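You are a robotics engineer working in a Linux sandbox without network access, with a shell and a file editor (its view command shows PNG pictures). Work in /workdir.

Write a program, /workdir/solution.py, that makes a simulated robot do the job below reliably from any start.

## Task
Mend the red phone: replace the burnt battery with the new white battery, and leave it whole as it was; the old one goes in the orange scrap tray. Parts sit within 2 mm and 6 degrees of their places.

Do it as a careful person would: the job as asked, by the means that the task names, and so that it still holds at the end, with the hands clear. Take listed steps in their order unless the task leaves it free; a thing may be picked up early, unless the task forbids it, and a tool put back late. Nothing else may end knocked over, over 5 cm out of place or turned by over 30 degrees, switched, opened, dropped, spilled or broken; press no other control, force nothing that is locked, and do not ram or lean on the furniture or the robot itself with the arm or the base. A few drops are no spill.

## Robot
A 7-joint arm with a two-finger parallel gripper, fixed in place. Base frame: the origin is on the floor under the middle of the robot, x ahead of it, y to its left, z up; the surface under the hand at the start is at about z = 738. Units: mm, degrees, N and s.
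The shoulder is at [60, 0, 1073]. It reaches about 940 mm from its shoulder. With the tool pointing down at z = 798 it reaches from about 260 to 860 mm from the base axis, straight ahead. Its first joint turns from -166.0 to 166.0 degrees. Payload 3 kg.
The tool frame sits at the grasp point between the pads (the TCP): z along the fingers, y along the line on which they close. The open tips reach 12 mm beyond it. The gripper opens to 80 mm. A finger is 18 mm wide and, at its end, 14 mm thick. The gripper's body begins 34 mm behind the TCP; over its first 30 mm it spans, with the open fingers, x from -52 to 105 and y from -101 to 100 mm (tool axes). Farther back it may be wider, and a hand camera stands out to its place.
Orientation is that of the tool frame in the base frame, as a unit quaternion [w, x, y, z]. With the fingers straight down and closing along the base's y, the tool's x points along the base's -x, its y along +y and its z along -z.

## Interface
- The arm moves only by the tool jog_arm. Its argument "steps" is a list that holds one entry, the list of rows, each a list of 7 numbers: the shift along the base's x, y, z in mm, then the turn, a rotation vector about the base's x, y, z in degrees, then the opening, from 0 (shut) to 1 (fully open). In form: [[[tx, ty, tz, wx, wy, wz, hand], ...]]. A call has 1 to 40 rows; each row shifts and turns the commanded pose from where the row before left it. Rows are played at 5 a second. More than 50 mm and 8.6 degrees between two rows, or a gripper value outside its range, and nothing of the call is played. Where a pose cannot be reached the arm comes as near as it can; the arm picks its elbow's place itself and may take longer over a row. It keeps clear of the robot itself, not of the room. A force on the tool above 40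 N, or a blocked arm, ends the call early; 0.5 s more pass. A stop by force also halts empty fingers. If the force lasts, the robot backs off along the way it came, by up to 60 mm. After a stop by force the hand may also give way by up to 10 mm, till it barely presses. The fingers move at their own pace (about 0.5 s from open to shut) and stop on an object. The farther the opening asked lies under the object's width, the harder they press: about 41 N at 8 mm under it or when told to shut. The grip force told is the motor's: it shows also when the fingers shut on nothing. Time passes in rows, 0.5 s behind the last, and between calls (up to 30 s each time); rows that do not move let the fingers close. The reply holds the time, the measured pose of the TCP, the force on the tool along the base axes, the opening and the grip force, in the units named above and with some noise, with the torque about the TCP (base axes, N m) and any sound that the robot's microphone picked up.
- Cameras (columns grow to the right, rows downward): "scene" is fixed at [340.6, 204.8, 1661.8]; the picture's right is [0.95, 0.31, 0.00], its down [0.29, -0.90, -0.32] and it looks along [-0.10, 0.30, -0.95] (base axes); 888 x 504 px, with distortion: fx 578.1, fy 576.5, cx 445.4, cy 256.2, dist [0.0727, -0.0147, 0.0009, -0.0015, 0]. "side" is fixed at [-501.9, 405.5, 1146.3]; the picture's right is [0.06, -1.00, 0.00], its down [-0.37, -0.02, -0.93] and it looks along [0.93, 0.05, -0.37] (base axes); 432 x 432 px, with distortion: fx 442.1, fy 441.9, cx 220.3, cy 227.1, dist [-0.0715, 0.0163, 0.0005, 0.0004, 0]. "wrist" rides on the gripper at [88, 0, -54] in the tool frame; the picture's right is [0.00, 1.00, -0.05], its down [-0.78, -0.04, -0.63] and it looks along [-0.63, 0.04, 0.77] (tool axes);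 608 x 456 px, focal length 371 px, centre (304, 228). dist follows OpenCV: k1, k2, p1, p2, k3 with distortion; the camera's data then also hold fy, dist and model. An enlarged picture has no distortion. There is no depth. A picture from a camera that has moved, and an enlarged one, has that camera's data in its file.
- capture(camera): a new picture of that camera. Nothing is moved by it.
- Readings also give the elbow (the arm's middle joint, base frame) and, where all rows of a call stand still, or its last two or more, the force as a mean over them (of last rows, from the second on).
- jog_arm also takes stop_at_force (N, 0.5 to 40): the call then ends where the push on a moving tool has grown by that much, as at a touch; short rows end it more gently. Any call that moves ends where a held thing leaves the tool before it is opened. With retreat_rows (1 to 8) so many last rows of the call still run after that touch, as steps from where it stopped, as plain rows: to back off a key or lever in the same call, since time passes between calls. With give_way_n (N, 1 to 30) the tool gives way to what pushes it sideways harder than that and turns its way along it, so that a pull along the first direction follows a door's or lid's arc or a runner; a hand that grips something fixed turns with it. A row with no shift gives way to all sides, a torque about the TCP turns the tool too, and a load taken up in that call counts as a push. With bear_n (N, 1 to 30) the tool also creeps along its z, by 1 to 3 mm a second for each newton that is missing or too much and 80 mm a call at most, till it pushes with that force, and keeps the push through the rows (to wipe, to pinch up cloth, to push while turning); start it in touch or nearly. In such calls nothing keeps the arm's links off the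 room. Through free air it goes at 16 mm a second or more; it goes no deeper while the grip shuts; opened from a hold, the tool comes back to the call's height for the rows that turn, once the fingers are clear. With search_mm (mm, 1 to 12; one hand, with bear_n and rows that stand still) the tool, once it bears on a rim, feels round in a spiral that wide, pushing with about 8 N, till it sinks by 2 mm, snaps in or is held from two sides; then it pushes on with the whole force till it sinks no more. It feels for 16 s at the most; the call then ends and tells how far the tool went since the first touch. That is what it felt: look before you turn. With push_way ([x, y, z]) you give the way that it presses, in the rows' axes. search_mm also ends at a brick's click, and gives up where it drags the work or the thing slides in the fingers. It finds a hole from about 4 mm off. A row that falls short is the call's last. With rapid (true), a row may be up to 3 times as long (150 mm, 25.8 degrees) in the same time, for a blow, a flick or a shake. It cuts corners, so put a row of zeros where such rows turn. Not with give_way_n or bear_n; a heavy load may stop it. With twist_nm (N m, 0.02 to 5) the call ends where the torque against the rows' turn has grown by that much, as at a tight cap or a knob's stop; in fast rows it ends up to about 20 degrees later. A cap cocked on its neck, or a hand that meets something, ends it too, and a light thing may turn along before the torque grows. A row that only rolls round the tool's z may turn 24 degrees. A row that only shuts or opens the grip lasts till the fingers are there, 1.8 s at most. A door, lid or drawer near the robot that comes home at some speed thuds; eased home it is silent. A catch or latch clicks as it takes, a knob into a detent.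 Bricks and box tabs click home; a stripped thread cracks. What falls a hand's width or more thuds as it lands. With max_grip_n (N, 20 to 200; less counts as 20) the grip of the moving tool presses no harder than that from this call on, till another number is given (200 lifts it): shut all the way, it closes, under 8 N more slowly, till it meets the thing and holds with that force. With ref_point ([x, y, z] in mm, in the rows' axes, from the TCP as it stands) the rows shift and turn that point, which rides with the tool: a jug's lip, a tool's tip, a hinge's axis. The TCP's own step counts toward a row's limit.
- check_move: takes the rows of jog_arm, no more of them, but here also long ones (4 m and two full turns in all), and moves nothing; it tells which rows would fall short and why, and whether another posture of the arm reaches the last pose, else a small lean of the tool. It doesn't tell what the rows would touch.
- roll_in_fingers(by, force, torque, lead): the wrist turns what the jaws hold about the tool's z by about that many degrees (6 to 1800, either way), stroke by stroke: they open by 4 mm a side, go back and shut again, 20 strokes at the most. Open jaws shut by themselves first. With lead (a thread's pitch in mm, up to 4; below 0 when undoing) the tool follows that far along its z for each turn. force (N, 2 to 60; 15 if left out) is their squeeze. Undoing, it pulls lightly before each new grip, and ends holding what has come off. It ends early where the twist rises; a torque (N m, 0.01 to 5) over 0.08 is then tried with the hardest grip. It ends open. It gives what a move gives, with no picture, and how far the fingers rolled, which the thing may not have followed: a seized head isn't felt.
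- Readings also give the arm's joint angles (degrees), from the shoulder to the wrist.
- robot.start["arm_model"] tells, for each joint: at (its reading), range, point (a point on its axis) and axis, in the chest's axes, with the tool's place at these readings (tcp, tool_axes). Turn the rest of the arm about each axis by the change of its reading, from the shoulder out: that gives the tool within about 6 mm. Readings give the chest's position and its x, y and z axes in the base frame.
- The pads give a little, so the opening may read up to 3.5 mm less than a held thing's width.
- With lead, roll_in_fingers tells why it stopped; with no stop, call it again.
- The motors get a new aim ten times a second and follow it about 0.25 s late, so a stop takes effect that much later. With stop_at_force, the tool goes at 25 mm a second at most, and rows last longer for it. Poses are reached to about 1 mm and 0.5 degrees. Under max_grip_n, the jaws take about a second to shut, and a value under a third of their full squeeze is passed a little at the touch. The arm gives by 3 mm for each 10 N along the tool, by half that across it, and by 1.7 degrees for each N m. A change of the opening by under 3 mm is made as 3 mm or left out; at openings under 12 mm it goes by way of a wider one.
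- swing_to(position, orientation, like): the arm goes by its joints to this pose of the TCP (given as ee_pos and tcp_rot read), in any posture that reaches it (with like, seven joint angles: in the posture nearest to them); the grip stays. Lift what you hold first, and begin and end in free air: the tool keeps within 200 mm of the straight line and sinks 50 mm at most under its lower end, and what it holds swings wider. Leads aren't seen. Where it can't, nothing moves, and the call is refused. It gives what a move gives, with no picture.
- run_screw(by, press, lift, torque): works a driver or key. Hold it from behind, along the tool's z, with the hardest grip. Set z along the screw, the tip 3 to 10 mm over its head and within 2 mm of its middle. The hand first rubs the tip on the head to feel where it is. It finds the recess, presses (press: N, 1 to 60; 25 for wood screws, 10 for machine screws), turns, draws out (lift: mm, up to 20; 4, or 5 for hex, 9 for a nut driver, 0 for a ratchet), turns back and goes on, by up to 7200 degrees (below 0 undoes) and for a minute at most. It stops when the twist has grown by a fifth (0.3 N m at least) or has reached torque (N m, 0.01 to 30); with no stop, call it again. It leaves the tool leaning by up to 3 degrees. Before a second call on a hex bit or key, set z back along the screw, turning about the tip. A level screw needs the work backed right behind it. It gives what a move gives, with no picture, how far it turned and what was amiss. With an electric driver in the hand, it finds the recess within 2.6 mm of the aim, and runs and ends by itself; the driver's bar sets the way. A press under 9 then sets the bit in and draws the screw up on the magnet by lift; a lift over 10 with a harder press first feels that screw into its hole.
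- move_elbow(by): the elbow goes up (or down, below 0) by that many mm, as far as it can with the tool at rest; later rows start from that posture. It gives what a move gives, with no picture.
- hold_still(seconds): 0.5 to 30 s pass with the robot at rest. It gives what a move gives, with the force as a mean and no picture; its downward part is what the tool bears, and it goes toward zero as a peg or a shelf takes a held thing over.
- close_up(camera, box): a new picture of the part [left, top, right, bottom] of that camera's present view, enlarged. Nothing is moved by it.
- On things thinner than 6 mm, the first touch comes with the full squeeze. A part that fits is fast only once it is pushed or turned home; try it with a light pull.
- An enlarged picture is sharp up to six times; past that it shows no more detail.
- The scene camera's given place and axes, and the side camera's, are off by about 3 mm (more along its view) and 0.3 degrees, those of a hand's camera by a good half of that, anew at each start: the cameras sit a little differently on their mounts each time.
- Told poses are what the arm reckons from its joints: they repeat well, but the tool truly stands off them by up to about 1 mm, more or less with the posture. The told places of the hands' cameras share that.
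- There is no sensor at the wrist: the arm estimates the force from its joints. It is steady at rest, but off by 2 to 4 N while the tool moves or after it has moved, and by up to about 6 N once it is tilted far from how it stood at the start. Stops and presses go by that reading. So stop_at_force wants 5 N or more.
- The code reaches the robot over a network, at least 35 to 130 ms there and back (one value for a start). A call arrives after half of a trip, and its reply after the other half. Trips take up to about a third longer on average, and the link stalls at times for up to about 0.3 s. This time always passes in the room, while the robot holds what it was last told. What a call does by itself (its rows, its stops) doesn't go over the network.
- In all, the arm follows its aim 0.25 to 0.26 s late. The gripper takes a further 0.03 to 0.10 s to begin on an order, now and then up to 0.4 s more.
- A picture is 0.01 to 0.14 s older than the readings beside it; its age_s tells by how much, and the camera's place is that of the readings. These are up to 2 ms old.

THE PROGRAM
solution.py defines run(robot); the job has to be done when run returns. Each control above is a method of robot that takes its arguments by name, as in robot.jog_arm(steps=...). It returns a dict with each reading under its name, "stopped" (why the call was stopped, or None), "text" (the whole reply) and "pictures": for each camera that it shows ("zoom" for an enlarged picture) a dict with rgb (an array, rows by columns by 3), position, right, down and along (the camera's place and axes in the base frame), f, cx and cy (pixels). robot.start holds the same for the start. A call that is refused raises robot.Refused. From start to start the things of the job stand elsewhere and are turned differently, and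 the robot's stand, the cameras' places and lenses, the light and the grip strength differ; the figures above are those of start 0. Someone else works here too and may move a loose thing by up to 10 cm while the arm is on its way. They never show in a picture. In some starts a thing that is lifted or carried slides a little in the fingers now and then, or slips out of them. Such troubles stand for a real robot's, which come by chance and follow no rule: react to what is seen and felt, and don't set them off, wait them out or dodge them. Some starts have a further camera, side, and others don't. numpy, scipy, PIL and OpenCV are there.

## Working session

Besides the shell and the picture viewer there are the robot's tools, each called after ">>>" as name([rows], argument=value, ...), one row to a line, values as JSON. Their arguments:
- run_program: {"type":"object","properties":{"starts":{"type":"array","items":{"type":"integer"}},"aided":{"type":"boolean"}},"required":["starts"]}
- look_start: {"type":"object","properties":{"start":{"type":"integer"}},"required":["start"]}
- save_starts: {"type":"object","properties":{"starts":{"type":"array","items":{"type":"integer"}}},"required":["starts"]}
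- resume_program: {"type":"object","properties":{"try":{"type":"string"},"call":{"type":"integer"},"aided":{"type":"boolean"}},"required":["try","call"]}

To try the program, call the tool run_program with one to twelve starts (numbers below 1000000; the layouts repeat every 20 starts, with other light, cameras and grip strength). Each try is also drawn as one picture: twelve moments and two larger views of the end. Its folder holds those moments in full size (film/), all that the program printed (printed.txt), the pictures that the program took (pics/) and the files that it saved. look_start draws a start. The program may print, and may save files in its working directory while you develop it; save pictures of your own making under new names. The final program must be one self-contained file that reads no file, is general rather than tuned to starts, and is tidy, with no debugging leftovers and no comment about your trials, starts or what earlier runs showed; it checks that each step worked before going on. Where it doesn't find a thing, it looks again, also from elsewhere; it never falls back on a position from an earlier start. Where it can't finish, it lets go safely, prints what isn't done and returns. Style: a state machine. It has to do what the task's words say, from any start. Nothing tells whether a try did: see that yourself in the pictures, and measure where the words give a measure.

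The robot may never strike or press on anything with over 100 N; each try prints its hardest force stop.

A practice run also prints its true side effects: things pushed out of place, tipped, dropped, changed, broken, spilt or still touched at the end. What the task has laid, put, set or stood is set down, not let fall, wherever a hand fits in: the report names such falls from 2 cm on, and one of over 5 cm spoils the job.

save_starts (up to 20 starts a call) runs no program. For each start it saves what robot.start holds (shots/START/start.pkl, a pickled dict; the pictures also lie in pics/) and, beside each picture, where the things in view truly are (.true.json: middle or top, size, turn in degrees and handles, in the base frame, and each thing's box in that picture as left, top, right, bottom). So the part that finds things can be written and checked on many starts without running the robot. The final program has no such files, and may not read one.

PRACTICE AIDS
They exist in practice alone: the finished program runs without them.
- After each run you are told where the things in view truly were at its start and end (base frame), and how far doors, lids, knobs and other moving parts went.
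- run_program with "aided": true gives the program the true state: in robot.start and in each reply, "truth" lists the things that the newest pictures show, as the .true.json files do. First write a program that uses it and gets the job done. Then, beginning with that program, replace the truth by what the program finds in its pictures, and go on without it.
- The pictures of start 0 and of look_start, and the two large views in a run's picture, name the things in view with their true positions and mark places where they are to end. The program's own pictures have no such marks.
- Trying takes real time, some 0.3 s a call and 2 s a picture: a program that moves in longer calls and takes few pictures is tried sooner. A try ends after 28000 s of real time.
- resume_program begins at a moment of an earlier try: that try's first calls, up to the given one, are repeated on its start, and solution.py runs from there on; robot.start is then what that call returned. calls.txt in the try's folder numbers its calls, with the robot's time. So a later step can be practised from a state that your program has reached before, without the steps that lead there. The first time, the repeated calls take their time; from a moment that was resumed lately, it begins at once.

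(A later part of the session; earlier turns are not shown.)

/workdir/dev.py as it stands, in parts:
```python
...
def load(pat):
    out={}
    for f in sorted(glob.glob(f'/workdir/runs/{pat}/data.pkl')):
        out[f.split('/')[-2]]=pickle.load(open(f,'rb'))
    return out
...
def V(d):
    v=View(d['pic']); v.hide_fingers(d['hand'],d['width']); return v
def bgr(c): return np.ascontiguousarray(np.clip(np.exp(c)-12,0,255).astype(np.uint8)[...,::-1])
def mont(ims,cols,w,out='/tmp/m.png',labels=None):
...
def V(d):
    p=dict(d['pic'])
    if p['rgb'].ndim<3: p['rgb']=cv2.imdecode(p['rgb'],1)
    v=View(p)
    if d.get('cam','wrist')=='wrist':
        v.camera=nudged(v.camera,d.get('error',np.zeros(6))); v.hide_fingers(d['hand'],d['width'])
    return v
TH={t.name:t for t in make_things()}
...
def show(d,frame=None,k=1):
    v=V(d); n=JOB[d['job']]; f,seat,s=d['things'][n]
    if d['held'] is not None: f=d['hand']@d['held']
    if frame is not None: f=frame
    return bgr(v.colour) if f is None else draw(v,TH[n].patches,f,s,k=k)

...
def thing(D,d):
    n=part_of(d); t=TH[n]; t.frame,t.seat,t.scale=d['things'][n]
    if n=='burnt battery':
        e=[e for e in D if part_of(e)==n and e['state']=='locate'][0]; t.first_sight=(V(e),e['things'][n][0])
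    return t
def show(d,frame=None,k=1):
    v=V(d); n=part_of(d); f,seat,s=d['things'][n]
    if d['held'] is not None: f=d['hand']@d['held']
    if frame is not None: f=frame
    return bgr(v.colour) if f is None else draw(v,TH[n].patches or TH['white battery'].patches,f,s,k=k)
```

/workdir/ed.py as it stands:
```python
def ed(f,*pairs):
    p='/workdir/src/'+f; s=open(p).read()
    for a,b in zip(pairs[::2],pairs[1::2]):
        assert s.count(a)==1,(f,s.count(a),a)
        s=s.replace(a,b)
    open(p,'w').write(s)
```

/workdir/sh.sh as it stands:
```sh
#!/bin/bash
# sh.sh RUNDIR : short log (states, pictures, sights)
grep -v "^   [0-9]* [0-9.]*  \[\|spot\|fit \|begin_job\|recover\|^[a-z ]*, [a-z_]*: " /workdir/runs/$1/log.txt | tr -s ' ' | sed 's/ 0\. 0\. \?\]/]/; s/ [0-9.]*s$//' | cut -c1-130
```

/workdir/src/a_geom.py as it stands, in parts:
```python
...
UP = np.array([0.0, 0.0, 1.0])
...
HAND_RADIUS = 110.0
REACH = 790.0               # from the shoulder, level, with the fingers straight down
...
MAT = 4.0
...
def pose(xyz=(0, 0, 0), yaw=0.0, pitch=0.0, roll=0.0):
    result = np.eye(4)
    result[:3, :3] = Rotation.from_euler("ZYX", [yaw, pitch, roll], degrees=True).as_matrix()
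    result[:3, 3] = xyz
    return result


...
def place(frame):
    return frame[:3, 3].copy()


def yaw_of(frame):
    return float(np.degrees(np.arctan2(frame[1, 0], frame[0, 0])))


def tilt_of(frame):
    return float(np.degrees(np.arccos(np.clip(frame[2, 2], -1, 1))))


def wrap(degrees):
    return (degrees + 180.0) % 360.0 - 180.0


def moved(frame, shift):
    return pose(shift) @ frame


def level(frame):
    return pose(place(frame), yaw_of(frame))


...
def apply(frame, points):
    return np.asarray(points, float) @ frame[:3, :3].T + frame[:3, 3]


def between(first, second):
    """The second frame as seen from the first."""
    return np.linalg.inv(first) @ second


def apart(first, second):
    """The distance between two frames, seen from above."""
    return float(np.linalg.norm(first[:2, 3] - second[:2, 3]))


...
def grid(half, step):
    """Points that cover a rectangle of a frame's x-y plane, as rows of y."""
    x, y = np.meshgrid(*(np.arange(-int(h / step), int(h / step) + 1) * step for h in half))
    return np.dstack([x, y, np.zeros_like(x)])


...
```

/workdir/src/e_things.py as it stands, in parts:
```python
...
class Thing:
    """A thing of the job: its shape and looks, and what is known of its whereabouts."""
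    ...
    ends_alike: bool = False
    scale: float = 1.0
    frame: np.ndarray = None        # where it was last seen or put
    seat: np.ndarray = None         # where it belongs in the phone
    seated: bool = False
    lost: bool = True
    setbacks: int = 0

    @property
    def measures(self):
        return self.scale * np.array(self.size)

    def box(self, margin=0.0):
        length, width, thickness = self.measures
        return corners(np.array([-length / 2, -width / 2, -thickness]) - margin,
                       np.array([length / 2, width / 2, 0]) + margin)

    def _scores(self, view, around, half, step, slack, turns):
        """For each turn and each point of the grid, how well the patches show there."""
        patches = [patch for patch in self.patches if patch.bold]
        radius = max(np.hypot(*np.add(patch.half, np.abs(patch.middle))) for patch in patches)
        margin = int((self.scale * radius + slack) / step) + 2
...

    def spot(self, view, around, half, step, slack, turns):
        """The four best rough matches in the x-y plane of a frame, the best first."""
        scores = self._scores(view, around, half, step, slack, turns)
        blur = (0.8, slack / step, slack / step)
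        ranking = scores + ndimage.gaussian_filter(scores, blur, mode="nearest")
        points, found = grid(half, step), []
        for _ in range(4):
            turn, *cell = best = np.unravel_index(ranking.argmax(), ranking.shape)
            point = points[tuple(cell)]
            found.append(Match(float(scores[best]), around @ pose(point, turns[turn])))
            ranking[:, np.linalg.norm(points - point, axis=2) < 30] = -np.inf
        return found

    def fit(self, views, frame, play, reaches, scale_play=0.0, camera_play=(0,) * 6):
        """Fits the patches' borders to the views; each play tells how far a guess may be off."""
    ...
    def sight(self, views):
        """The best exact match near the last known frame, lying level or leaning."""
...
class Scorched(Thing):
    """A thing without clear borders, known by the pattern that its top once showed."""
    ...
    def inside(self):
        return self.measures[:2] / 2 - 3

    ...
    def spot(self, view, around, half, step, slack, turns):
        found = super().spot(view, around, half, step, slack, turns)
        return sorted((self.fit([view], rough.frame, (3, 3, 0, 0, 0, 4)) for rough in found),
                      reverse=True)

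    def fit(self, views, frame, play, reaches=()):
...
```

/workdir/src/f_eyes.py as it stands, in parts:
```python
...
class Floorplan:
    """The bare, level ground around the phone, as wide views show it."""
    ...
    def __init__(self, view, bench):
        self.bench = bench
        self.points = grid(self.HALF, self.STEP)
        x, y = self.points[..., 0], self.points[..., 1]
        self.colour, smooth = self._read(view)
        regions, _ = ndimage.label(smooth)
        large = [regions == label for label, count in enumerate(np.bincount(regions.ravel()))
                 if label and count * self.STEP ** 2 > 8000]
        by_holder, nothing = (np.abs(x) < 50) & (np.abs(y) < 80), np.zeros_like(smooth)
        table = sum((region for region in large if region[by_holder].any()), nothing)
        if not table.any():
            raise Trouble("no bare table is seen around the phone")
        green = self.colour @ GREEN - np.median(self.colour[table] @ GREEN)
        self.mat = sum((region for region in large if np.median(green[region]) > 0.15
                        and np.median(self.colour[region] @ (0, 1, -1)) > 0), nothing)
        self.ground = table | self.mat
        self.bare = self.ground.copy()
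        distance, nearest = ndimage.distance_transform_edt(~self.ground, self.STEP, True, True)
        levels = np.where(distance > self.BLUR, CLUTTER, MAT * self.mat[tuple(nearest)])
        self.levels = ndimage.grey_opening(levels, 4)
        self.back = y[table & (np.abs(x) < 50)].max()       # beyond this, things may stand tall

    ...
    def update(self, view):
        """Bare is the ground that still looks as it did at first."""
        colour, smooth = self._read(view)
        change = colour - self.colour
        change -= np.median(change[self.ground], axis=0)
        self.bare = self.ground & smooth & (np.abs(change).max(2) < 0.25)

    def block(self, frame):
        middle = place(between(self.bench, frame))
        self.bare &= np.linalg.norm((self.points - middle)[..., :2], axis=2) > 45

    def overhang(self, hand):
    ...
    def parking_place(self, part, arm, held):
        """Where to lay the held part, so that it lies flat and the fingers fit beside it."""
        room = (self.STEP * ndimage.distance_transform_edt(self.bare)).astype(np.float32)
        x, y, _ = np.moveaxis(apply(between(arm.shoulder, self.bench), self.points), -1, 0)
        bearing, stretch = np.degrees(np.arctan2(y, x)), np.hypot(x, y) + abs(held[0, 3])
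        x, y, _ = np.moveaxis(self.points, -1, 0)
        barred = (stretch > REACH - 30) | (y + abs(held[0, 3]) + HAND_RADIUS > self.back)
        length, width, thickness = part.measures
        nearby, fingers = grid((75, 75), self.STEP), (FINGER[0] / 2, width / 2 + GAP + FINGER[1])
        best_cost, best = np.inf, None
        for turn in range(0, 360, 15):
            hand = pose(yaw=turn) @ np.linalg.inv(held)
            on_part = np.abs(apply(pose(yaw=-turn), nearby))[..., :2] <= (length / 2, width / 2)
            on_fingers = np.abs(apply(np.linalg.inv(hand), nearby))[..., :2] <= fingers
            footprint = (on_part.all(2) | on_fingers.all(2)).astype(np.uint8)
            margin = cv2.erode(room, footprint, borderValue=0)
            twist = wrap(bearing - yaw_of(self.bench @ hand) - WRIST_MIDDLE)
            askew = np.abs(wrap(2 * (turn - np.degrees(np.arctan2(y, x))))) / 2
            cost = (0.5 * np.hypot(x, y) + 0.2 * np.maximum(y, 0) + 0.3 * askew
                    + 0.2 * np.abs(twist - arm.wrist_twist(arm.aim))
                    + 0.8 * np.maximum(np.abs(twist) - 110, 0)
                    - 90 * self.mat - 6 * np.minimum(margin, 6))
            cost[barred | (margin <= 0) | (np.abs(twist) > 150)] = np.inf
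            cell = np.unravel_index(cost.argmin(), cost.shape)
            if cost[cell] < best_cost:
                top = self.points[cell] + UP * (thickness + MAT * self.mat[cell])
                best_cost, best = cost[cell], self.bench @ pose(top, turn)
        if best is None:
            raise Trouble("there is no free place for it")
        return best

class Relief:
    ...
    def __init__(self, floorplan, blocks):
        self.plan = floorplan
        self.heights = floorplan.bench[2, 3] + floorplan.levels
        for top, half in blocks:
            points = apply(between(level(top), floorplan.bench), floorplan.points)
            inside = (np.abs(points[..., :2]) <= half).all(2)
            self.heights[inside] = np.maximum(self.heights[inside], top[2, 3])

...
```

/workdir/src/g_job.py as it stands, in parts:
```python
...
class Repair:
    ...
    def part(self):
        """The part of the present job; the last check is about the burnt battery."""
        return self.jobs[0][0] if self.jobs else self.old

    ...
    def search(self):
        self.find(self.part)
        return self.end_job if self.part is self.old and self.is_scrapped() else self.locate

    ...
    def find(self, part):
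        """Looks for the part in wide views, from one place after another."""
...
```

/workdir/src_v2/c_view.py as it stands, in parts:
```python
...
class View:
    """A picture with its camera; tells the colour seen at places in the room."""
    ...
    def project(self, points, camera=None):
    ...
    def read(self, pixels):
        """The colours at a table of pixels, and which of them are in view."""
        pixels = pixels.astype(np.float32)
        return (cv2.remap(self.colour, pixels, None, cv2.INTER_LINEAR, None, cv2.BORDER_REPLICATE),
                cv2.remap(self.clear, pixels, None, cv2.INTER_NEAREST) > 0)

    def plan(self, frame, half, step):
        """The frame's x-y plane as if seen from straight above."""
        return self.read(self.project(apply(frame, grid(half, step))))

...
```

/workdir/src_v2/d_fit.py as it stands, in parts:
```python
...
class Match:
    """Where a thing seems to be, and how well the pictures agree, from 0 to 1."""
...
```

```bash
cd /workdir
cat > /tmp/a.py <<'E'
from dev import *
def mk(d): v=View.__new__(View); vars(v).update(d); return v
ims=[]
for r,n,k in (('137',84,18),('142',89,18)):
    D=load('040_start'+r)['040_start'+r]
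    S=pickle.load(open(f'runs/040_start{r}/state{n}.pkl','rb')); fp=Floorplan(mk(S['first']),S['bench']); fp.update(V(D[k]))
    i=cv2.resize(bgr(V(D[k]).plan(fp.bench,fp.HALF,fp.STEP)[0]),None,fx=2,fy=2,interpolation=2); l=cv2.resize(fp.bare.astype(np.uint8),None,fx=2,fy=2,interpolation=0)
    e=ndimage.maximum_filter(l,2)!=ndimage.minimum_filter(l,2); i[e]=(0,255,255); 
    for y in (fp.back,fp.back-110): i[int((y+240)/.75)]=(0,0,255)
    ims.append(i)
D=load('040_start140')['040_start140']; ims+=[show(D[k]) for k in (27,len(D)-1)]
D=load('040_start139')['040_start139']; ims+=[show(D[k]) for k in (50,57)]
mont(ims,2,600)
E
python3 -c "exec(open('/tmp/a.py').read())"; ./sh.sh 040_start140 | awk '/KEPT 136/{p=1} p' | grep -v "^locate\|^grip\|^drag" | uniq -f3 | head -36; ./sh.sh 040_start139 | awk '/KEPT 270/{p=1} p' | grep -v "^locate\|^grip\|^drag" | uniq -f3 | head -26
```

```text
KEPT 136
search orange ribbon link
 139 PIC 26 T[ 1.2 -49.8 -17.3][17.5] tilt 16 
 sight link 0.92 [ 1. -50.6 -23.9][18. -6.6 14.6] s 0.972
 wants_dragging True [ 36.8 -39. -19.5][18. -6.6 14.6] open 16.0 slant 0.0 depth -7.5 cost 1918
 way_out [-51.4 -22.3 0. ]
 150 PIC 29 T[ -6.3 -53.2 -18.3][19.5] tilt 11 
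 sight link 0.48 [-11.1 -53.6 -44.3][23. 23.8 6. ] s 0.972
TROUBLE it is not where it was
search orange ribbon link
 156 290.4 SWING [-13.1 -51.8 291.1][93.4 20.1 2.9] F [-0.8 -0.5 -0.2] w 80.0 0.0 J14,23,16 
 158 PIC 31 T[ -6.3 -53.2 -18.3][19.5] tilt 11 
 sight link 0.84 [ -6.5 -53.7 -23.9][19.7 -6.5 5.1] s 0.972
 wants_dragging True [-41.9 -66.4 -28.2][-160.3 3.2 -2.6] open 21.0 slant 0.3 depth -6.4 cost 1599
 way_out [-44. -19.1 0. ]
 169 PIC 34 T[-28.2 -64.2 -30.3][14.5] tilt 0 
 sight link 0.86 [-28.7 -63.9 -29.7][14.9 0.1 -4.3] s 0.972
 wants_dragging True [-65.3 -73.6 -29.6][-165.1 -0.1 2.2] open 21.0 slant 0.2 depth -7.5 cost 1770
 way_out [-23.7 -3.5 0. ]
 178 PIC 36 T[-28.2 -64.2 -30.3][14.5] tilt 0 
 sight link 0.88 [-28.7 -63.7 -29.8][15.1 -0.1 -5.1] s 0.972
 wants_dragging False [-65.3 -73.6 -29.8][-164.9 0. 2.6] open 21.0 slant 0.3 depth -7.9 cost 1845
TROUBLE a finger landed on something
 189 PIC 38 T[-28.2 -64.2 -30.3][14.5] tilt 0 
 sight link 0.93 [-28.1 -64.8 -30. ][15.4 0.2 3.5] s 0.972
 wants_dragging True [-64.7 -74.9 -29.9][-164.6 -0.1 -1.7] open 16.0 slant 0.2 depth 2.6 cost 344
 way_out [-23.7 -3.5 0. ]
 200 PIC 41 T[-28.2 -64.2 -30.3][14.5] tilt 0 
 sight link 0.86 [-28.6 -63.9 -29.6][14.8 0.3 -5.2] s 0.972
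 wants_dragging False [-65.2 -73.6 -29.4][-165.2 -0.2 2.6] open 21.0 slant 0.3 depth -7.5 cost 1782
TROUBLE the hand met something
 208 PIC 43 T[-28.2 -64.2 -30.3][14.5] tilt 0 
 sight link 0.87 [-28.6 -63.7 -29.5][15.2 -0.2 -5.1] s 0.972
 wants_dragging True [ 7.9 -53.8 -29.3][15.2 -0.1 -2.5] open 21.0 slant 0.3 depth -8.1 cost 1988
 way_out [-23.7 -3.5 0. ]
 220 PIC 46 T[-28.2 -64.2 -30.3][14.5] tilt 0 
KEPT 270
search orange ribbon link
 273 PIC 49 T[-118.4 -14. -22.3][-148.] tilt 4 
 sight link 0.69 [-119.1 -14.2 -25.5][-147.4 3.7 -2.5] s 1.028
 wants_dragging True [-152.8 -35.7 -28.1][-147.4 1.8 -1.2] open 21.8 slant 0.1 depth -3.5 cost 1131
 way_out [-47.6 5.9 0. ]
 284 PIC 52 T[-153.4 -8.2 -28.3][-145.] tilt 2 
 sight link 0.92 [-153.8 -7.7 -29.7][-144.6 -1.5 -1.1] s 1.028
 wants_dragging False [-121.1 15.5 -29.7][35.4] open 21.8 slant 0.0 depth -4.2 cost 1222
TROUBLE the fingers shut to 0.0 mm
 296 PIC 54 T[-154. -7.5 -28.3][-146.] tilt 2 
 sight link 0.90 [-154.5 -7.6 -29.2][-145.6 -2.1 -2.6] s 1.028
 wants_dragging True [-187.6 -30.2 -27.8][-145.6 -1. -1.3] open 21.8 slant 0.2 depth -3.1 cost 1071
 way_out [-15.8 -2.2 0. ]
 306 PIC 56 T[-164. -7.6 -28.3][-147.] tilt 2 
 sight link 0.97 [-164.7 -7.4 -29.3][-146.7 -1.4 -0.4] s 1.028
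 wants_dragging False [-131.1 14.6 -29.3][33.3] open 21.8 slant 0.0 depth -3.7 cost 1152
TROUBLE stopped in row 1: the force on the tool passed its limit at 118 N (the readings are from after the stop)
 317 PIC 58 T[-163. -5.6 -28.3][-147.] tilt 2 
 sight link 0.90 [-164.4 -6.4 -29.7][-147. -2.2 -2.2] s 1.028
 wants_dragging True [-198. -28.2 -28.2][-147. -1.1 -1.1] open 21.8 slant 0.1 depth -3.4 cost 1113
 way_out [-25.2 -19.7 0. ]
 327 PIC 60 T[-179.6 -18.6 -28.3][-153.] tilt 2 
 sight link 0.96 [-179.9 -19.3 -28.7][-152.8 -1.5 -1. ] s 1.028
 wants_dragging False [-144.2 -1. -28.7][27.2] open 21.8 slant 0.0 depth -3.2 cost 1063
TROUBLE the fingers shut to 0.0 mm
```

View /tmp/m.png

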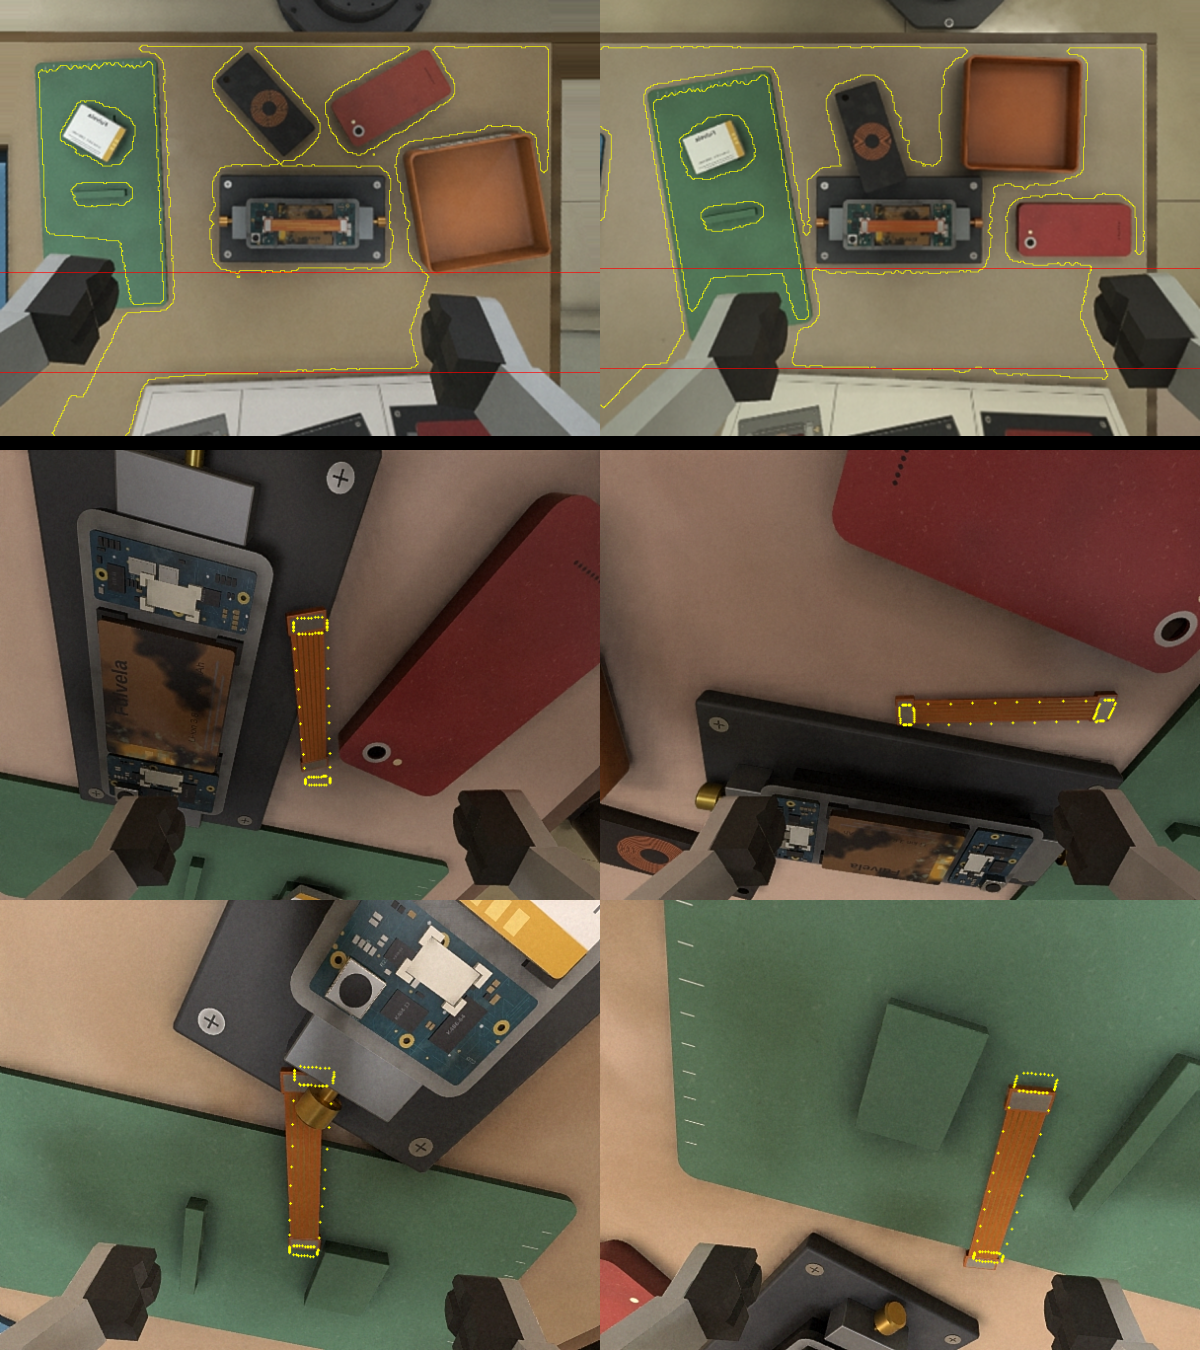

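```bash
cd /workdir && cat > /tmp/a.py <<'E'
import glob,re
n=0
for f in sorted(glob.glob('runs/0[234]*/log.txt')):
    L=open(f).read().split('\n'); st=''
    for i,l in enumerate(L):
        if re.match(r'[a-z_]+ [a-z ]+$',l): st=l
        nat=l.startswith('TROUBLE') and ('left the tool' in l or 'slipped' in l)
        tst=l.startswith('TROUBLE') and 'DROP' in l
        if nat or tst:
            h=[x for x in L[max(0,i-4):i] if ' F [' in x]
            p=[x for x in L[i:i+40] if ' PIC ' in x and 'T[' in x]
            cl=lambda s:re.sub(r'\[ ','[',re.sub(' +',' ',s)).replace(' 0. 0. ]',']').replace(' 0. 0.]',']')
            if tst and not (p and 'tilt' in p[0] and int(p[0].split()[-1])>45): continue
            print('N' if nat else 't',f[5:8]+f[14:-8],st.split()[0],st.split()[1][:3],cl(re.search(r'\[.*?\]\[ *[-0-9.]*',h[-1]).group()) if h else '','->',cl(p[0][p[0].find('T['):]) if p else '?')
E
python3 /tmp/a.py
```

```text
N 02242 insert ora [42.6 -0.5 4. ][-0.2 -> T[3.3 -0. -2.5][0.5] tilt 0
N 02246 insert ora [43.1 -0.3 4.7][0.1 -> T[2.1 0. -2.1][0.8] tilt 0
N 02357 scrap bur [182. -23.1 -24.8][-144.9 -> T[182.2 -22.8 -25.4][35.7] tilt 0
N 02358 lift bla [16.8 124.6 14.1][89.9 -> T[15.8 125.9 -27.7][-87.3] tilt 0
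N 02657 park bla [-215.6 35.6 14.1][179.8 -> T[-171.9 28.2 -22.6][-0.3] tilt 0 
N 035100 park ora [-109.3 -33.1 12.7][93.2 -> T[-91.5 -64.1 -20.6][81.] tilt 4 
N 035101 park bla [33.8 106.1 -19.5][179.8 -> T[35.9 104.7 -27.8][-0.5] tilt 0 
N 035102 insert whi [-141.9 -57.6 12.4][114.9 -> T[-155.9 -62.1 -18. ][127.6] tilt 11 
N 035104 scrap bur [160.9 -53.6 12.2][-152. -> T[97.9 -37.4 3.2][-5.1] tilt 25 
N 035104 lift whi [-194.4 -106.7 12.6][168.4 -> T[-193.3 -101. -18.8][-11.1] tilt 0 
N 035106 scrap bur [151.9 -91.9 3.4][172. -> T[152.2 -91.3 -24.5][-8.7] tilt 0 
N 035110 insert ora [-165.1 -28.5 11.4][138.2 -> T[-155.3 -48.6 -28.8][156.9] tilt 0 
N 035111 insert ora [-145.2 -19.8 11.3][75.9 -> T[-175.1 -61.6 -26.2][93.4] tilt 20 
t 036113 park red [-9.4 -58. 28.2][179.8 -> T[-8.9 -112.8 -24.2][0.4] tilt 180 
t 036117 park ora [36.1 -38.6 27.7][20.4 -> T[-0.4 -69.5 -31. ][-6.1] tilt 180 
N 036121 lift bla [-0.1 -0.3 8.8][179.8 -> T[0.2 -0.4 -0.4][0.5] tilt 0 
N 036121 scrap bur [184.8 15.9 13.1][-138.3 -> T[152.5 12.1 -26.4][1.5] tilt 0 
N 036121 insert ora [-90.9 -26.8 11.7][93.2 -> T[-103.8 -63.9 -27.4][105.5] tilt 15 
N 038130 scrap bur [144.8 15.8 13.6][-152.5 -> T[141.5 9.6 -26.6][-16.5] tilt 0 
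N 038131 insert whi [-55.9 -21.8 12. ][40.5 -> T[-101.9 -29.4 -15.2][49.8] tilt 12 
N 038131 insert ora [-93.5 -3.4 11.7][-178.7 -> T[-109. -1.7 -7.2][-175.2] tilt 16 
N 038131 insert bla [9. -10.3 12.5][135.2 -> T[37.1 -40.8 14.8][-44.2] tilt 21 
N 038132 insert whi [-95. -52. 13.1][113.7 -> T[-93.2 -51.9 -17.4][146.] tilt 12 
N 038135 park ora [38.1 16.3 13.2][24.9 -> T[3. -0.8 -2.9][10.1] tilt 0 
N 038135 insert bla [0.8 0.2 13.2][-126.7 -> T[1.6 2. 4.1][54.1] tilt 0 
N 039132 insert whi [3.6 0.7 12.4][179.9 -> T[-1.3 -0.8 -2.4][8.] tilt 3 
N 040136 scrap bur [98. -52.4 12.6][178. -> T[90.7 -35.4 -11.3][26.8] tilt 16 
N 040137 lift bla [-78.1 -146.1 12.4][-132.1 -> T[-80.2 -145.9 -26.5][48.4] tilt 0 
N 040137 recover bla [-79.1 -146.1 2. ][-132.5 -> T[-80.9 -146.6 -26.5][47.4] tilt 0 
N 040137 lift bla [-79.5 -146.2 -15.9][-133. -> T[-80.9 -146.6 -26.5][46.4] tilt 0 
N 040141 park ora [-169.6 26.2 9.6][118. -> T[-152.6 -6.2 -28.1][130.2] tilt 0 
N 040141 scrap bur [130. 10.5 14. ][-150.4 -> T[101.3 2.6 5.9][-0.8] tilt 29 
t 040141 insert ora [-94.4 -69.8 26.1][-144.7 -> T[-47.4 -67.2 -32.1][4.2] tilt 180 
N 040142 recover bla [-23.9 -90.5 0.9][-106.9 -> ?
N 040143 scrap bur [118.9 19.1 13.9][-153.4 -> T[97.3 22.8 -3.1][-19.9] tilt 24 
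t 040143 insert ora [-146.1 -39.6 25.8][-164.7 -> T[-109.1 -22.6 -18.1][-31.9] tilt 170 
```

```bash
cd /workdir
cat > /tmp/a.py <<'E'
from dev import *
for r,D in load('038_*').items():
    d=[d for d in D if d['state']=='begin_job'][0]; fp=Floorplan(V(d),d['bench'])
    t=[e['truth']['leaflet'] for e in D if 'leaflet' in e['truth']][0]
    print(r[-3:],fp.back,apply(np.linalg.inv(d['bench']),t['centre']),t['size'],t['tilt'],np.array(t['foot_top_z'])-d['bench'][2,3],round(wrap(t['yaw']-yaw_of(d['bench']))))
E
python3 -c "exec(open('/tmp/a.py').read())"
```

```text
124 181.5 [-26.8 282.  130.2] [411.0, 189.0, 260.0] 0 [  0.2 260.2] 0
125 211.5 [ 38.6 313.1 131.4] [412.0, 189.0, 260.0] 0 [  0.4 261.4] 7
126 177.0 [-54.5 271.5 124.7] [393.0, 180.0, 248.0] 0 [  0.7 248.7] 3
127 195.0 [ 37.2 298.4 132.3] [418.0, 191.0, 264.0] 0 [  0.3 264.3] 4
128 205.5 [-30.4 295.6 122.9] [388.0, 178.0, 245.0] 0 [ -0.1 244.9] 5
129 175.5 [ 16.5 275.6 131.5] [415.0, 190.0, 262.0] 0 [  0.5 262.5] 1
130 192.0 [-42.8 290.  124.4] [394.0, 180.0, 249.0] 0 [  0.4 248.4] 0
131 199.5 [  4.2 295.6 130.7] [411.0, 189.0, 260.0] 0 [  0.7 260.7] 8
132 210.0 [ -3.1 299.5 124.6] [393.0, 180.0, 248.0] 0 [ -0.4 248.6] -15
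133 210.0 [ 42.3 307.2 126.3] [399.0, 183.0, 252.0] 0 [  0.3 252.3] -2
134 192.0 [ -5.2 286.3 124. ] [393.0, 180.0, 248.0] 0 [  0. 248.] -2
135 187.5 [ 57.  285.9 130.4] [414.0, 190.0, 262.0] 0 [ -0.6 260.4] -2
```

```bash
cd /workdir && cat > /tmp/a.py <<'E'
from dev import *
ims=[]
A=load('03[568]_*'); A.update(load('040_*'))
cases=[]
for r,D in A.items():
    last=None
    for k,d in enumerate(D):
        t=d['truth'].get('burnt battery')
        if d['part']=='burnt battery' and d['state']=='search' and t and t['tilt']>10 and t['centre']!=last:
            last=t['centre']; cases.append((r,k))
            th=thing(D,d); v=V(d); t0=time.time()
            f=th.spot(v,moved(d['bench'],UP*15),(380,280),2,4,range(0,360,6))
            print(r,k,t['tilt'],[(round(m.score,2),round(apart(m.frame,pose(t['centre'])))) for m in f],round(time.time()-t0))
            x,y=v.project(np.array(t['centre'])).astype(int); ims.append(bgr(v.colour)[y-55:y+55,x-55:x+55])
pickle.dump({r:A[r] for r,k in cases},open('/tmp/old.pkl','wb')); print(cases)
mont(ims,4,300)
E
python3 -c "exec(open('/tmp/a.py').read())"
```

```text
035_start104 22 25 [(0.85, 4), (0.33, 176), (0.32, 108), (0.11, 321)] 3
035_start104 31 14 [(0.73, 3), (0.32, 176), (0.31, 45), (0.0, 325)] 3
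036_start119 47 38 [(0.32, 35), (0.3, 206), (0.28, 169), (0.27, 333)] 3
040_start136 37 16 [(0.33, 160), (0.29, 90), (0.27, 136), (0.14, 303)] 3
040_start141 43 29 [(0.49, 5), (0.3, 144), (0.0, 279), (0.0, 487)] 3
040_start143 34 24 [(0.37, 291), (0.24, 262), (0.0, 469), (0.0, 465)] 3
040_start143 43 15 [(0.67, 1), (0.34, 45), (0.28, 280), (0.0, 476)] 3
[('035_start104', 22), ('035_start104', 31), ('036_start119', 47), ('040_start136', 37), ('040_start141', 43), ('040_start143', 34), ('040_start143', 43)]
```

View /tmp/m.png

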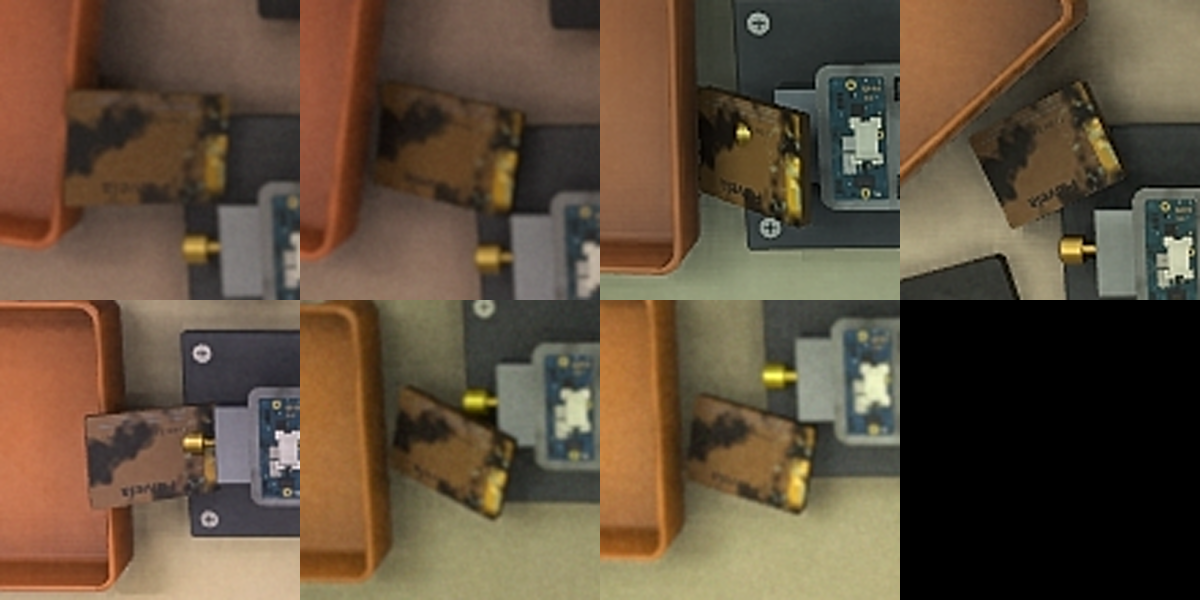

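```bash
cd /workdir && cat > /tmp/a.py <<'E'
from dev import *
A=pickle.load(open('/tmp/old.pkl','rb'))
cases=[('035_start104', 22), ('035_start104', 31), ('036_start119', 47), ('040_start136', 37), ('040_start141', 43), ('040_start143', 34), ('040_start143', 43)]
def scores(self, view, around, half, step, slack, turns):
        first_view, first_frame = self.first_sight
        pats=[first_view.slopes(first_frame@np.diag([1/a,1/b,1,1]), self.inside*(a,b), step)[0] for a,b in SQ]
        points, scores = grid(half, step), []
        for turn in turns:
            turned = apply(pose(yaw=-turn), points)[..., :2]
            extent = np.abs(turned).max((0, 1)) + self.inside + step
            slopes, _ = view.slopes(around @ pose(yaw=turn), extent, step); s=[]
            for pattern in pats:
                likeness = cv2.matchTemplate(slopes, pattern, cv2.TM_CCOEFF_NORMED)
                strength = cv2.matchTemplate(slopes, pattern, cv2.TM_CCOEFF) / np.square(pattern).sum()
                cells = turned / step + np.array(likeness.shape[::-1]) // 2
                s.append(cv2.remap(np.minimum(likeness, 3 * strength),cells.astype(np.float32), None, cv2.INTER_LINEAR))
            scores.append(np.max(s,0))
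        return np.array(scores)
Scorched._scores=scores
for SQ in ([(1,1)],[(1,1),(.85,1),(.72,1),(1,.82)]):
  print(SQ)
  for r,k in cases:
    D=A[r]; d=D[k]; t=d['truth']['burnt battery']; out=[]
    for e in D[k:k+4]:
        if e['state']!='search': break
        th=thing(D,d); v=V(e); t0=time.time()
        f=Thing.spot(th,v,moved(d['bench'],UP*15),(380,280),2,4,range(0,360,6))
        g=[max(th.fit([v],m.frame@pose(pitch=p,roll=q),(3,3,0,10,10,4)) for p,q in ((0,0),(22,0),(-22,0))) for m in f]
        good=[(a.score,b.score) for a,b in zip(f,g) if apart(b.frame,pose(t['centre']))<12] or [(0,0)]
        bad=[(a.score,b.score) for a,b in zip(f,g) if apart(b.frame,pose(t['centre']))>=12]
        out.append('%.2f/%.2f v %.2f/%.2f'%(*np.max(good,0),*np.max(bad,0)))
    print(r,k,t['tilt'],' | '.join(out),round(time.time()-t0))
E
python3 -c "exec(open('/tmp/a.py').read())"
```

```text
[(1, 1)]
035_start104 22 25 0.90/0.95 v 0.64/0.34 3
035_start104 31 14 0.72/0.92 v 0.64/0.33 | 0.00/0.00 v 0.65/0.34 | 0.82/0.89 v 0.66/0.34 3
036_start119 47 38 0.00/0.00 v 0.71/0.34 | 0.00/0.00 v 0.70/0.32 | 0.00/0.00 v 0.67/0.30 | 0.00/0.00 v 0.73/0.38 4
040_start136 37 16 0.00/0.00 v 0.66/0.33 | 0.00/0.00 v 0.66/0.36 | 0.73/0.89 v 0.66/0.32 4
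040_start141 43 29 0.74/0.64 v 0.69/0.34 | 0.68/0.68 v 0.65/0.31 | 0.00/0.00 v 0.67/0.38 | 0.73/0.72 v 0.69/0.35 4
040_start143 34 24 0.00/0.00 v 0.70/0.39 | 0.00/0.00 v 0.69/0.35 | 0.82/0.92 v 0.70/0.30 | 0.00/0.00 v 0.72/0.37 4
040_start143 43 15 0.77/0.91 v 0.72/0.36 | 0.00/0.00 v 0.67/0.30 | 0.86/0.91 v 0.70/0.29 4
[(1, 1), (0.85, 1), (0.72, 1), (1, 0.82)]
035_start104 22 25 0.90/0.95 v 0.74/0.39 10
035_start104 31 14 0.87/0.92 v 0.73/0.35 | 0.85/0.93 v 0.73/0.34 | 0.82/0.89 v 0.75/0.38 10
036_start119 47 38 0.00/0.00 v 0.76/0.36 | 0.00/0.00 v 0.73/0.30 | 0.00/0.00 v 0.73/0.33 | 0.00/0.00 v 0.74/0.35 10
040_start136 37 16 0.83/0.92 v 0.73/0.29 | 0.85/0.93 v 0.73/0.36 | 0.78/0.89 v 0.73/0.33 10
040_start141 43 29 0.00/0.00 v 0.73/0.34 | 0.00/0.00 v 0.71/0.36 | 0.77/0.72 v 0.71/0.38 | 0.00/0.00 v 0.75/0.35 9
040_start143 34 24 0.00/0.00 v 0.74/0.39 | 0.00/0.00 v 0.74/0.35 | 0.91/0.92 v 0.73/0.35 | 0.00/0.00 v 0.76/0.37 9
040_start143 43 15 0.85/0.91 v 0.75/0.36 | 0.83/0.91 v 0.72/0.34 | 0.86/0.91 v 0.73/0.34 8
```

```bash
cd /workdir && python3 - <<'E'
exec(open('ed.py').read())
ed('e_things.py','''    def spot(self, view, around, half, step, slack, turns):
        """The four best rough matches in the x-y plane of a frame, the best first."""
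''','''    def spot(self, view, around, half, step, slack, turns, count=1):
        """The best rough matches in the x-y plane of a frame, the best first."""
''','for _ in range(4):','for _ in range(count):')
E
sed -i 's/for SQ in .*/for SQ in ([(1,1)],[(1,1),(.8,1)]):/; s/range(0,360,6))/range(0,360,6),25)/' /tmp/a.py; python3 -c "exec(open('/tmp/a.py').read())"
```

```text
[(1, 1)]
035_start104 22 25 0.90/0.95 v 0.65/0.58 9
035_start104 31 14 0.72/0.92 v 0.65/0.46 | 0.00/0.00 v 0.65/0.37 | 0.82/0.89 v 0.66/0.44 11
036_start119 47 38 0.00/0.00 v 0.71/0.38 | 0.00/0.00 v 0.70/0.32 | 0.00/0.00 v 0.68/0.44 | 0.00/0.00 v 0.73/0.38 10
040_start136 37 16 0.00/0.00 v 0.66/0.53 | 0.00/0.00 v 0.66/0.36 | 0.73/0.89 v 0.66/0.32 11
040_start141 43 29 0.74/0.64 v 0.69/0.37 | 0.68/0.68 v 0.66/0.46 | 0.67/0.72 v 0.67/0.38 | 0.73/0.72 v 0.69/0.40 8
040_start143 34 24 0.00/0.00 v 0.70/0.39 | 0.00/0.00 v 0.69/0.35 | 0.82/0.92 v 0.70/0.38 | 0.00/0.00 v 0.72/0.37 9
040_start143 43 15 0.77/0.91 v 0.72/0.39 | 0.00/0.00 v 0.67/0.34 | 0.86/0.91 v 0.70/0.37 10
[(1, 1), (0.8, 1)]
035_start104 22 25 0.90/0.95 v 0.73/0.57 10
035_start104 31 14 0.83/0.92 v 0.73/0.51 | 0.88/0.93 v 0.71/0.35 | 0.82/0.89 v 0.73/0.39 9
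036_start119 47 38 0.00/0.00 v 0.71/0.38 | 0.00/0.00 v 0.70/0.32 | 0.00/0.00 v 0.70/0.44 | 0.00/0.00 v 0.73/0.38 12
040_start136 37 16 0.82/0.92 v 0.72/0.39 | 0.81/0.93 v 0.73/0.35 | 0.76/0.89 v 0.70/0.32 11
040_start141 43 29 0.74/0.64 v 0.69/0.38 | 0.66/0.68 v 0.67/0.42 | 0.72/0.72 v 0.67/0.38 | 0.73/0.72 v 0.71/0.40 9
040_start143 34 24 0.00/0.00 v 0.70/0.39 | 0.00/0.00 v 0.69/0.35 | 0.82/0.92 v 0.70/0.43 | 0.00/0.00 v 0.71/0.37 10
040_start143 43 15 0.79/0.91 v 0.72/0.39 | 0.82/0.91 v 0.67/0.34 | 0.86/0.91 v 0.70/0.37 13
```

```bash
cd /workdir && python3 - <<'E'
exec(open('ed.py').read())
ed('e_things.py','''    def spot(self, view, around, half, step, slack, turns):
        found = super().spot(view, around, half, step, slack, turns)
        return sorted((self.fit([view], rough.frame, (3, 3, 0, 0, 0, 4)) for rough in found),
''','''    def spot(self, view, around, half, step, slack, turns, count=1):
        found = super().spot(view, around, half, step, slack, turns, count + 2)
        return sorted((self.fit([view], rough.frame, (3, 3, 0, 5, 5, 4)) for rough in found),
''')
ed('f_eyes.py','''        self.bare = self.ground.copy()
''','''        self.bare, self.changed = self.ground.copy(), nothing
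''','''        self.bare = self.ground & smooth & (np.abs(change).max(2) < 0.25)

    def block(self, frame):
        middle = place(between(self.bench, frame))
        self.bare &= np.linalg.norm((self.points - middle)[..., :2], axis=2) > 45
''','''        self.changed = np.abs(change).max(2) > 0.25
        self.bare = self.ground & smooth & ~self.changed

    def beneath(self, frame, half):
        """The cells under a rectangle."""
        points = apply(between(level(frame), self.bench), self.points)
        return (np.abs(points[..., :2]) <= half).all(2)

    def vacate(self, part):
        self.bare |= self.ground & self.beneath(part.frame, part.half + 12)

    def occupy(self, frame, half):
        self.bare &= ~self.beneath(frame, half + self.BLUR)

    def newcomer(self, known):
        """Where something has most likely come to lie, besides the known rectangles."""
        unknown = self.changed.astype(float)
        for frame, half in known:
            unknown[self.beneath(frame, half + self.BLUR)] = 0
        share = ndimage.gaussian_filter(unknown, 12 / self.STEP, mode="constant")
        cell = np.unravel_index(share.argmax(), share.shape)
        return Match(float(share[cell]), self.bench @ pose(self.points[cell]))
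''','''        barred = (stretch > REACH - 30) | (y + abs(held[0, 3]) + HAND_RADIUS > self.back)
''','''        far = np.maximum(stretch + 30 - REACH, y + abs(held[0, 3]) + HAND_RADIUS - self.back)
''','''                    + 0.8 * np.maximum(np.abs(twist) - 110, 0)
''','''                    + 0.8 * np.maximum(np.abs(twist) - 110, 0) + 8 * np.maximum(far, 0)
''','cost[barred | ','cost[(far > 20) | ','''            points = apply(between(level(top), floorplan.bench), floorplan.points)
            inside = (np.abs(points[..., :2]) <= half).all(2)
''','''            inside = floorplan.beneath(top, half)
''')
ed('e_things.py','''    def box(self, margin=0.0):
''','''    @property
    def half(self):
        return self.measures[:2] / 2

    def box(self, margin=0.0):
''','return self.measures[:2] / 2 - 3','return self.half - 3')
E
cat > /tmp/a.py <<'E'
from dev import *
A=pickle.load(open('/tmp/old.pkl','rb'))
cases=[('035_start104', 22), ('035_start104', 31), ('036_start119', 47), ('040_start136', 37), ('040_start141', 43), ('040_start143', 34), ('040_start143', 43)]
for r,k in cases:
    D=A[r]; d=D[k]; t=d['truth']['burnt battery']
    f=[e for e in D if e['state']=='begin_job'][0]; fp=Floorplan(V(f),f['bench']); fp.update(V(d))
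    known=[(fr,s*np.array(TH[n].size[:2])/2) for n,(fr,seat,s) in d['things'].items() if fr is not None and n!='burnt battery']+[(d['things']['red back cover'][1],np.array((61,28)))]
    m=fp.newcomer(known); m2=fp.newcomer(known+[(m.frame,np.array((35,35)))])
    print(r,k,t['tilt'],round(m.score,2),round(apart(m.frame,pose(t['centre']))),round(m2.score,2),end=' ')
    L=[e for e in D[k:k+6] if e['state']=='locate' and e['part']=='burnt battery'][:2]
    if len(L)==2:
        th=thing(D,L[0]); th.frame=pose(place(m.frame)+15*UP,yaw_of(d['things'][th.name][0])); t0=time.time(); s=th.sight([V(e) for e in L])
        print(round(s.score,2),apply(s.frame,(0,0,-2.5))-t['centre'],round(tilt_of(s.frame)),round(time.time()-t0),end='')
    print()
E
python3 -c "exec(open('/tmp/a.py').read())"
```

```text
035_start104 22 25 0.9 3 0.67 0.95 [-0.5  0.7 -1.4] 25 20
035_start104 31 14 0.91 1 0.66 0.0 [0.7 0.2 2.7] 0 37
036_start119 47 38 0.85 10 0.58 
040_start136 37 16 0.88 9 0.29 0.81 [ 1.6 -0.3  0.6] 14 1
040_start141 43 29 0.49 4 0.38 
040_start143 34 24 0.93 6 0.29 0.65 [ 0.1  1.1 -0.1] 20 40
040_start143 43 15 0.93 5 0.29 0.67 [-0.4 -0.5 -0.1] 14 40
```

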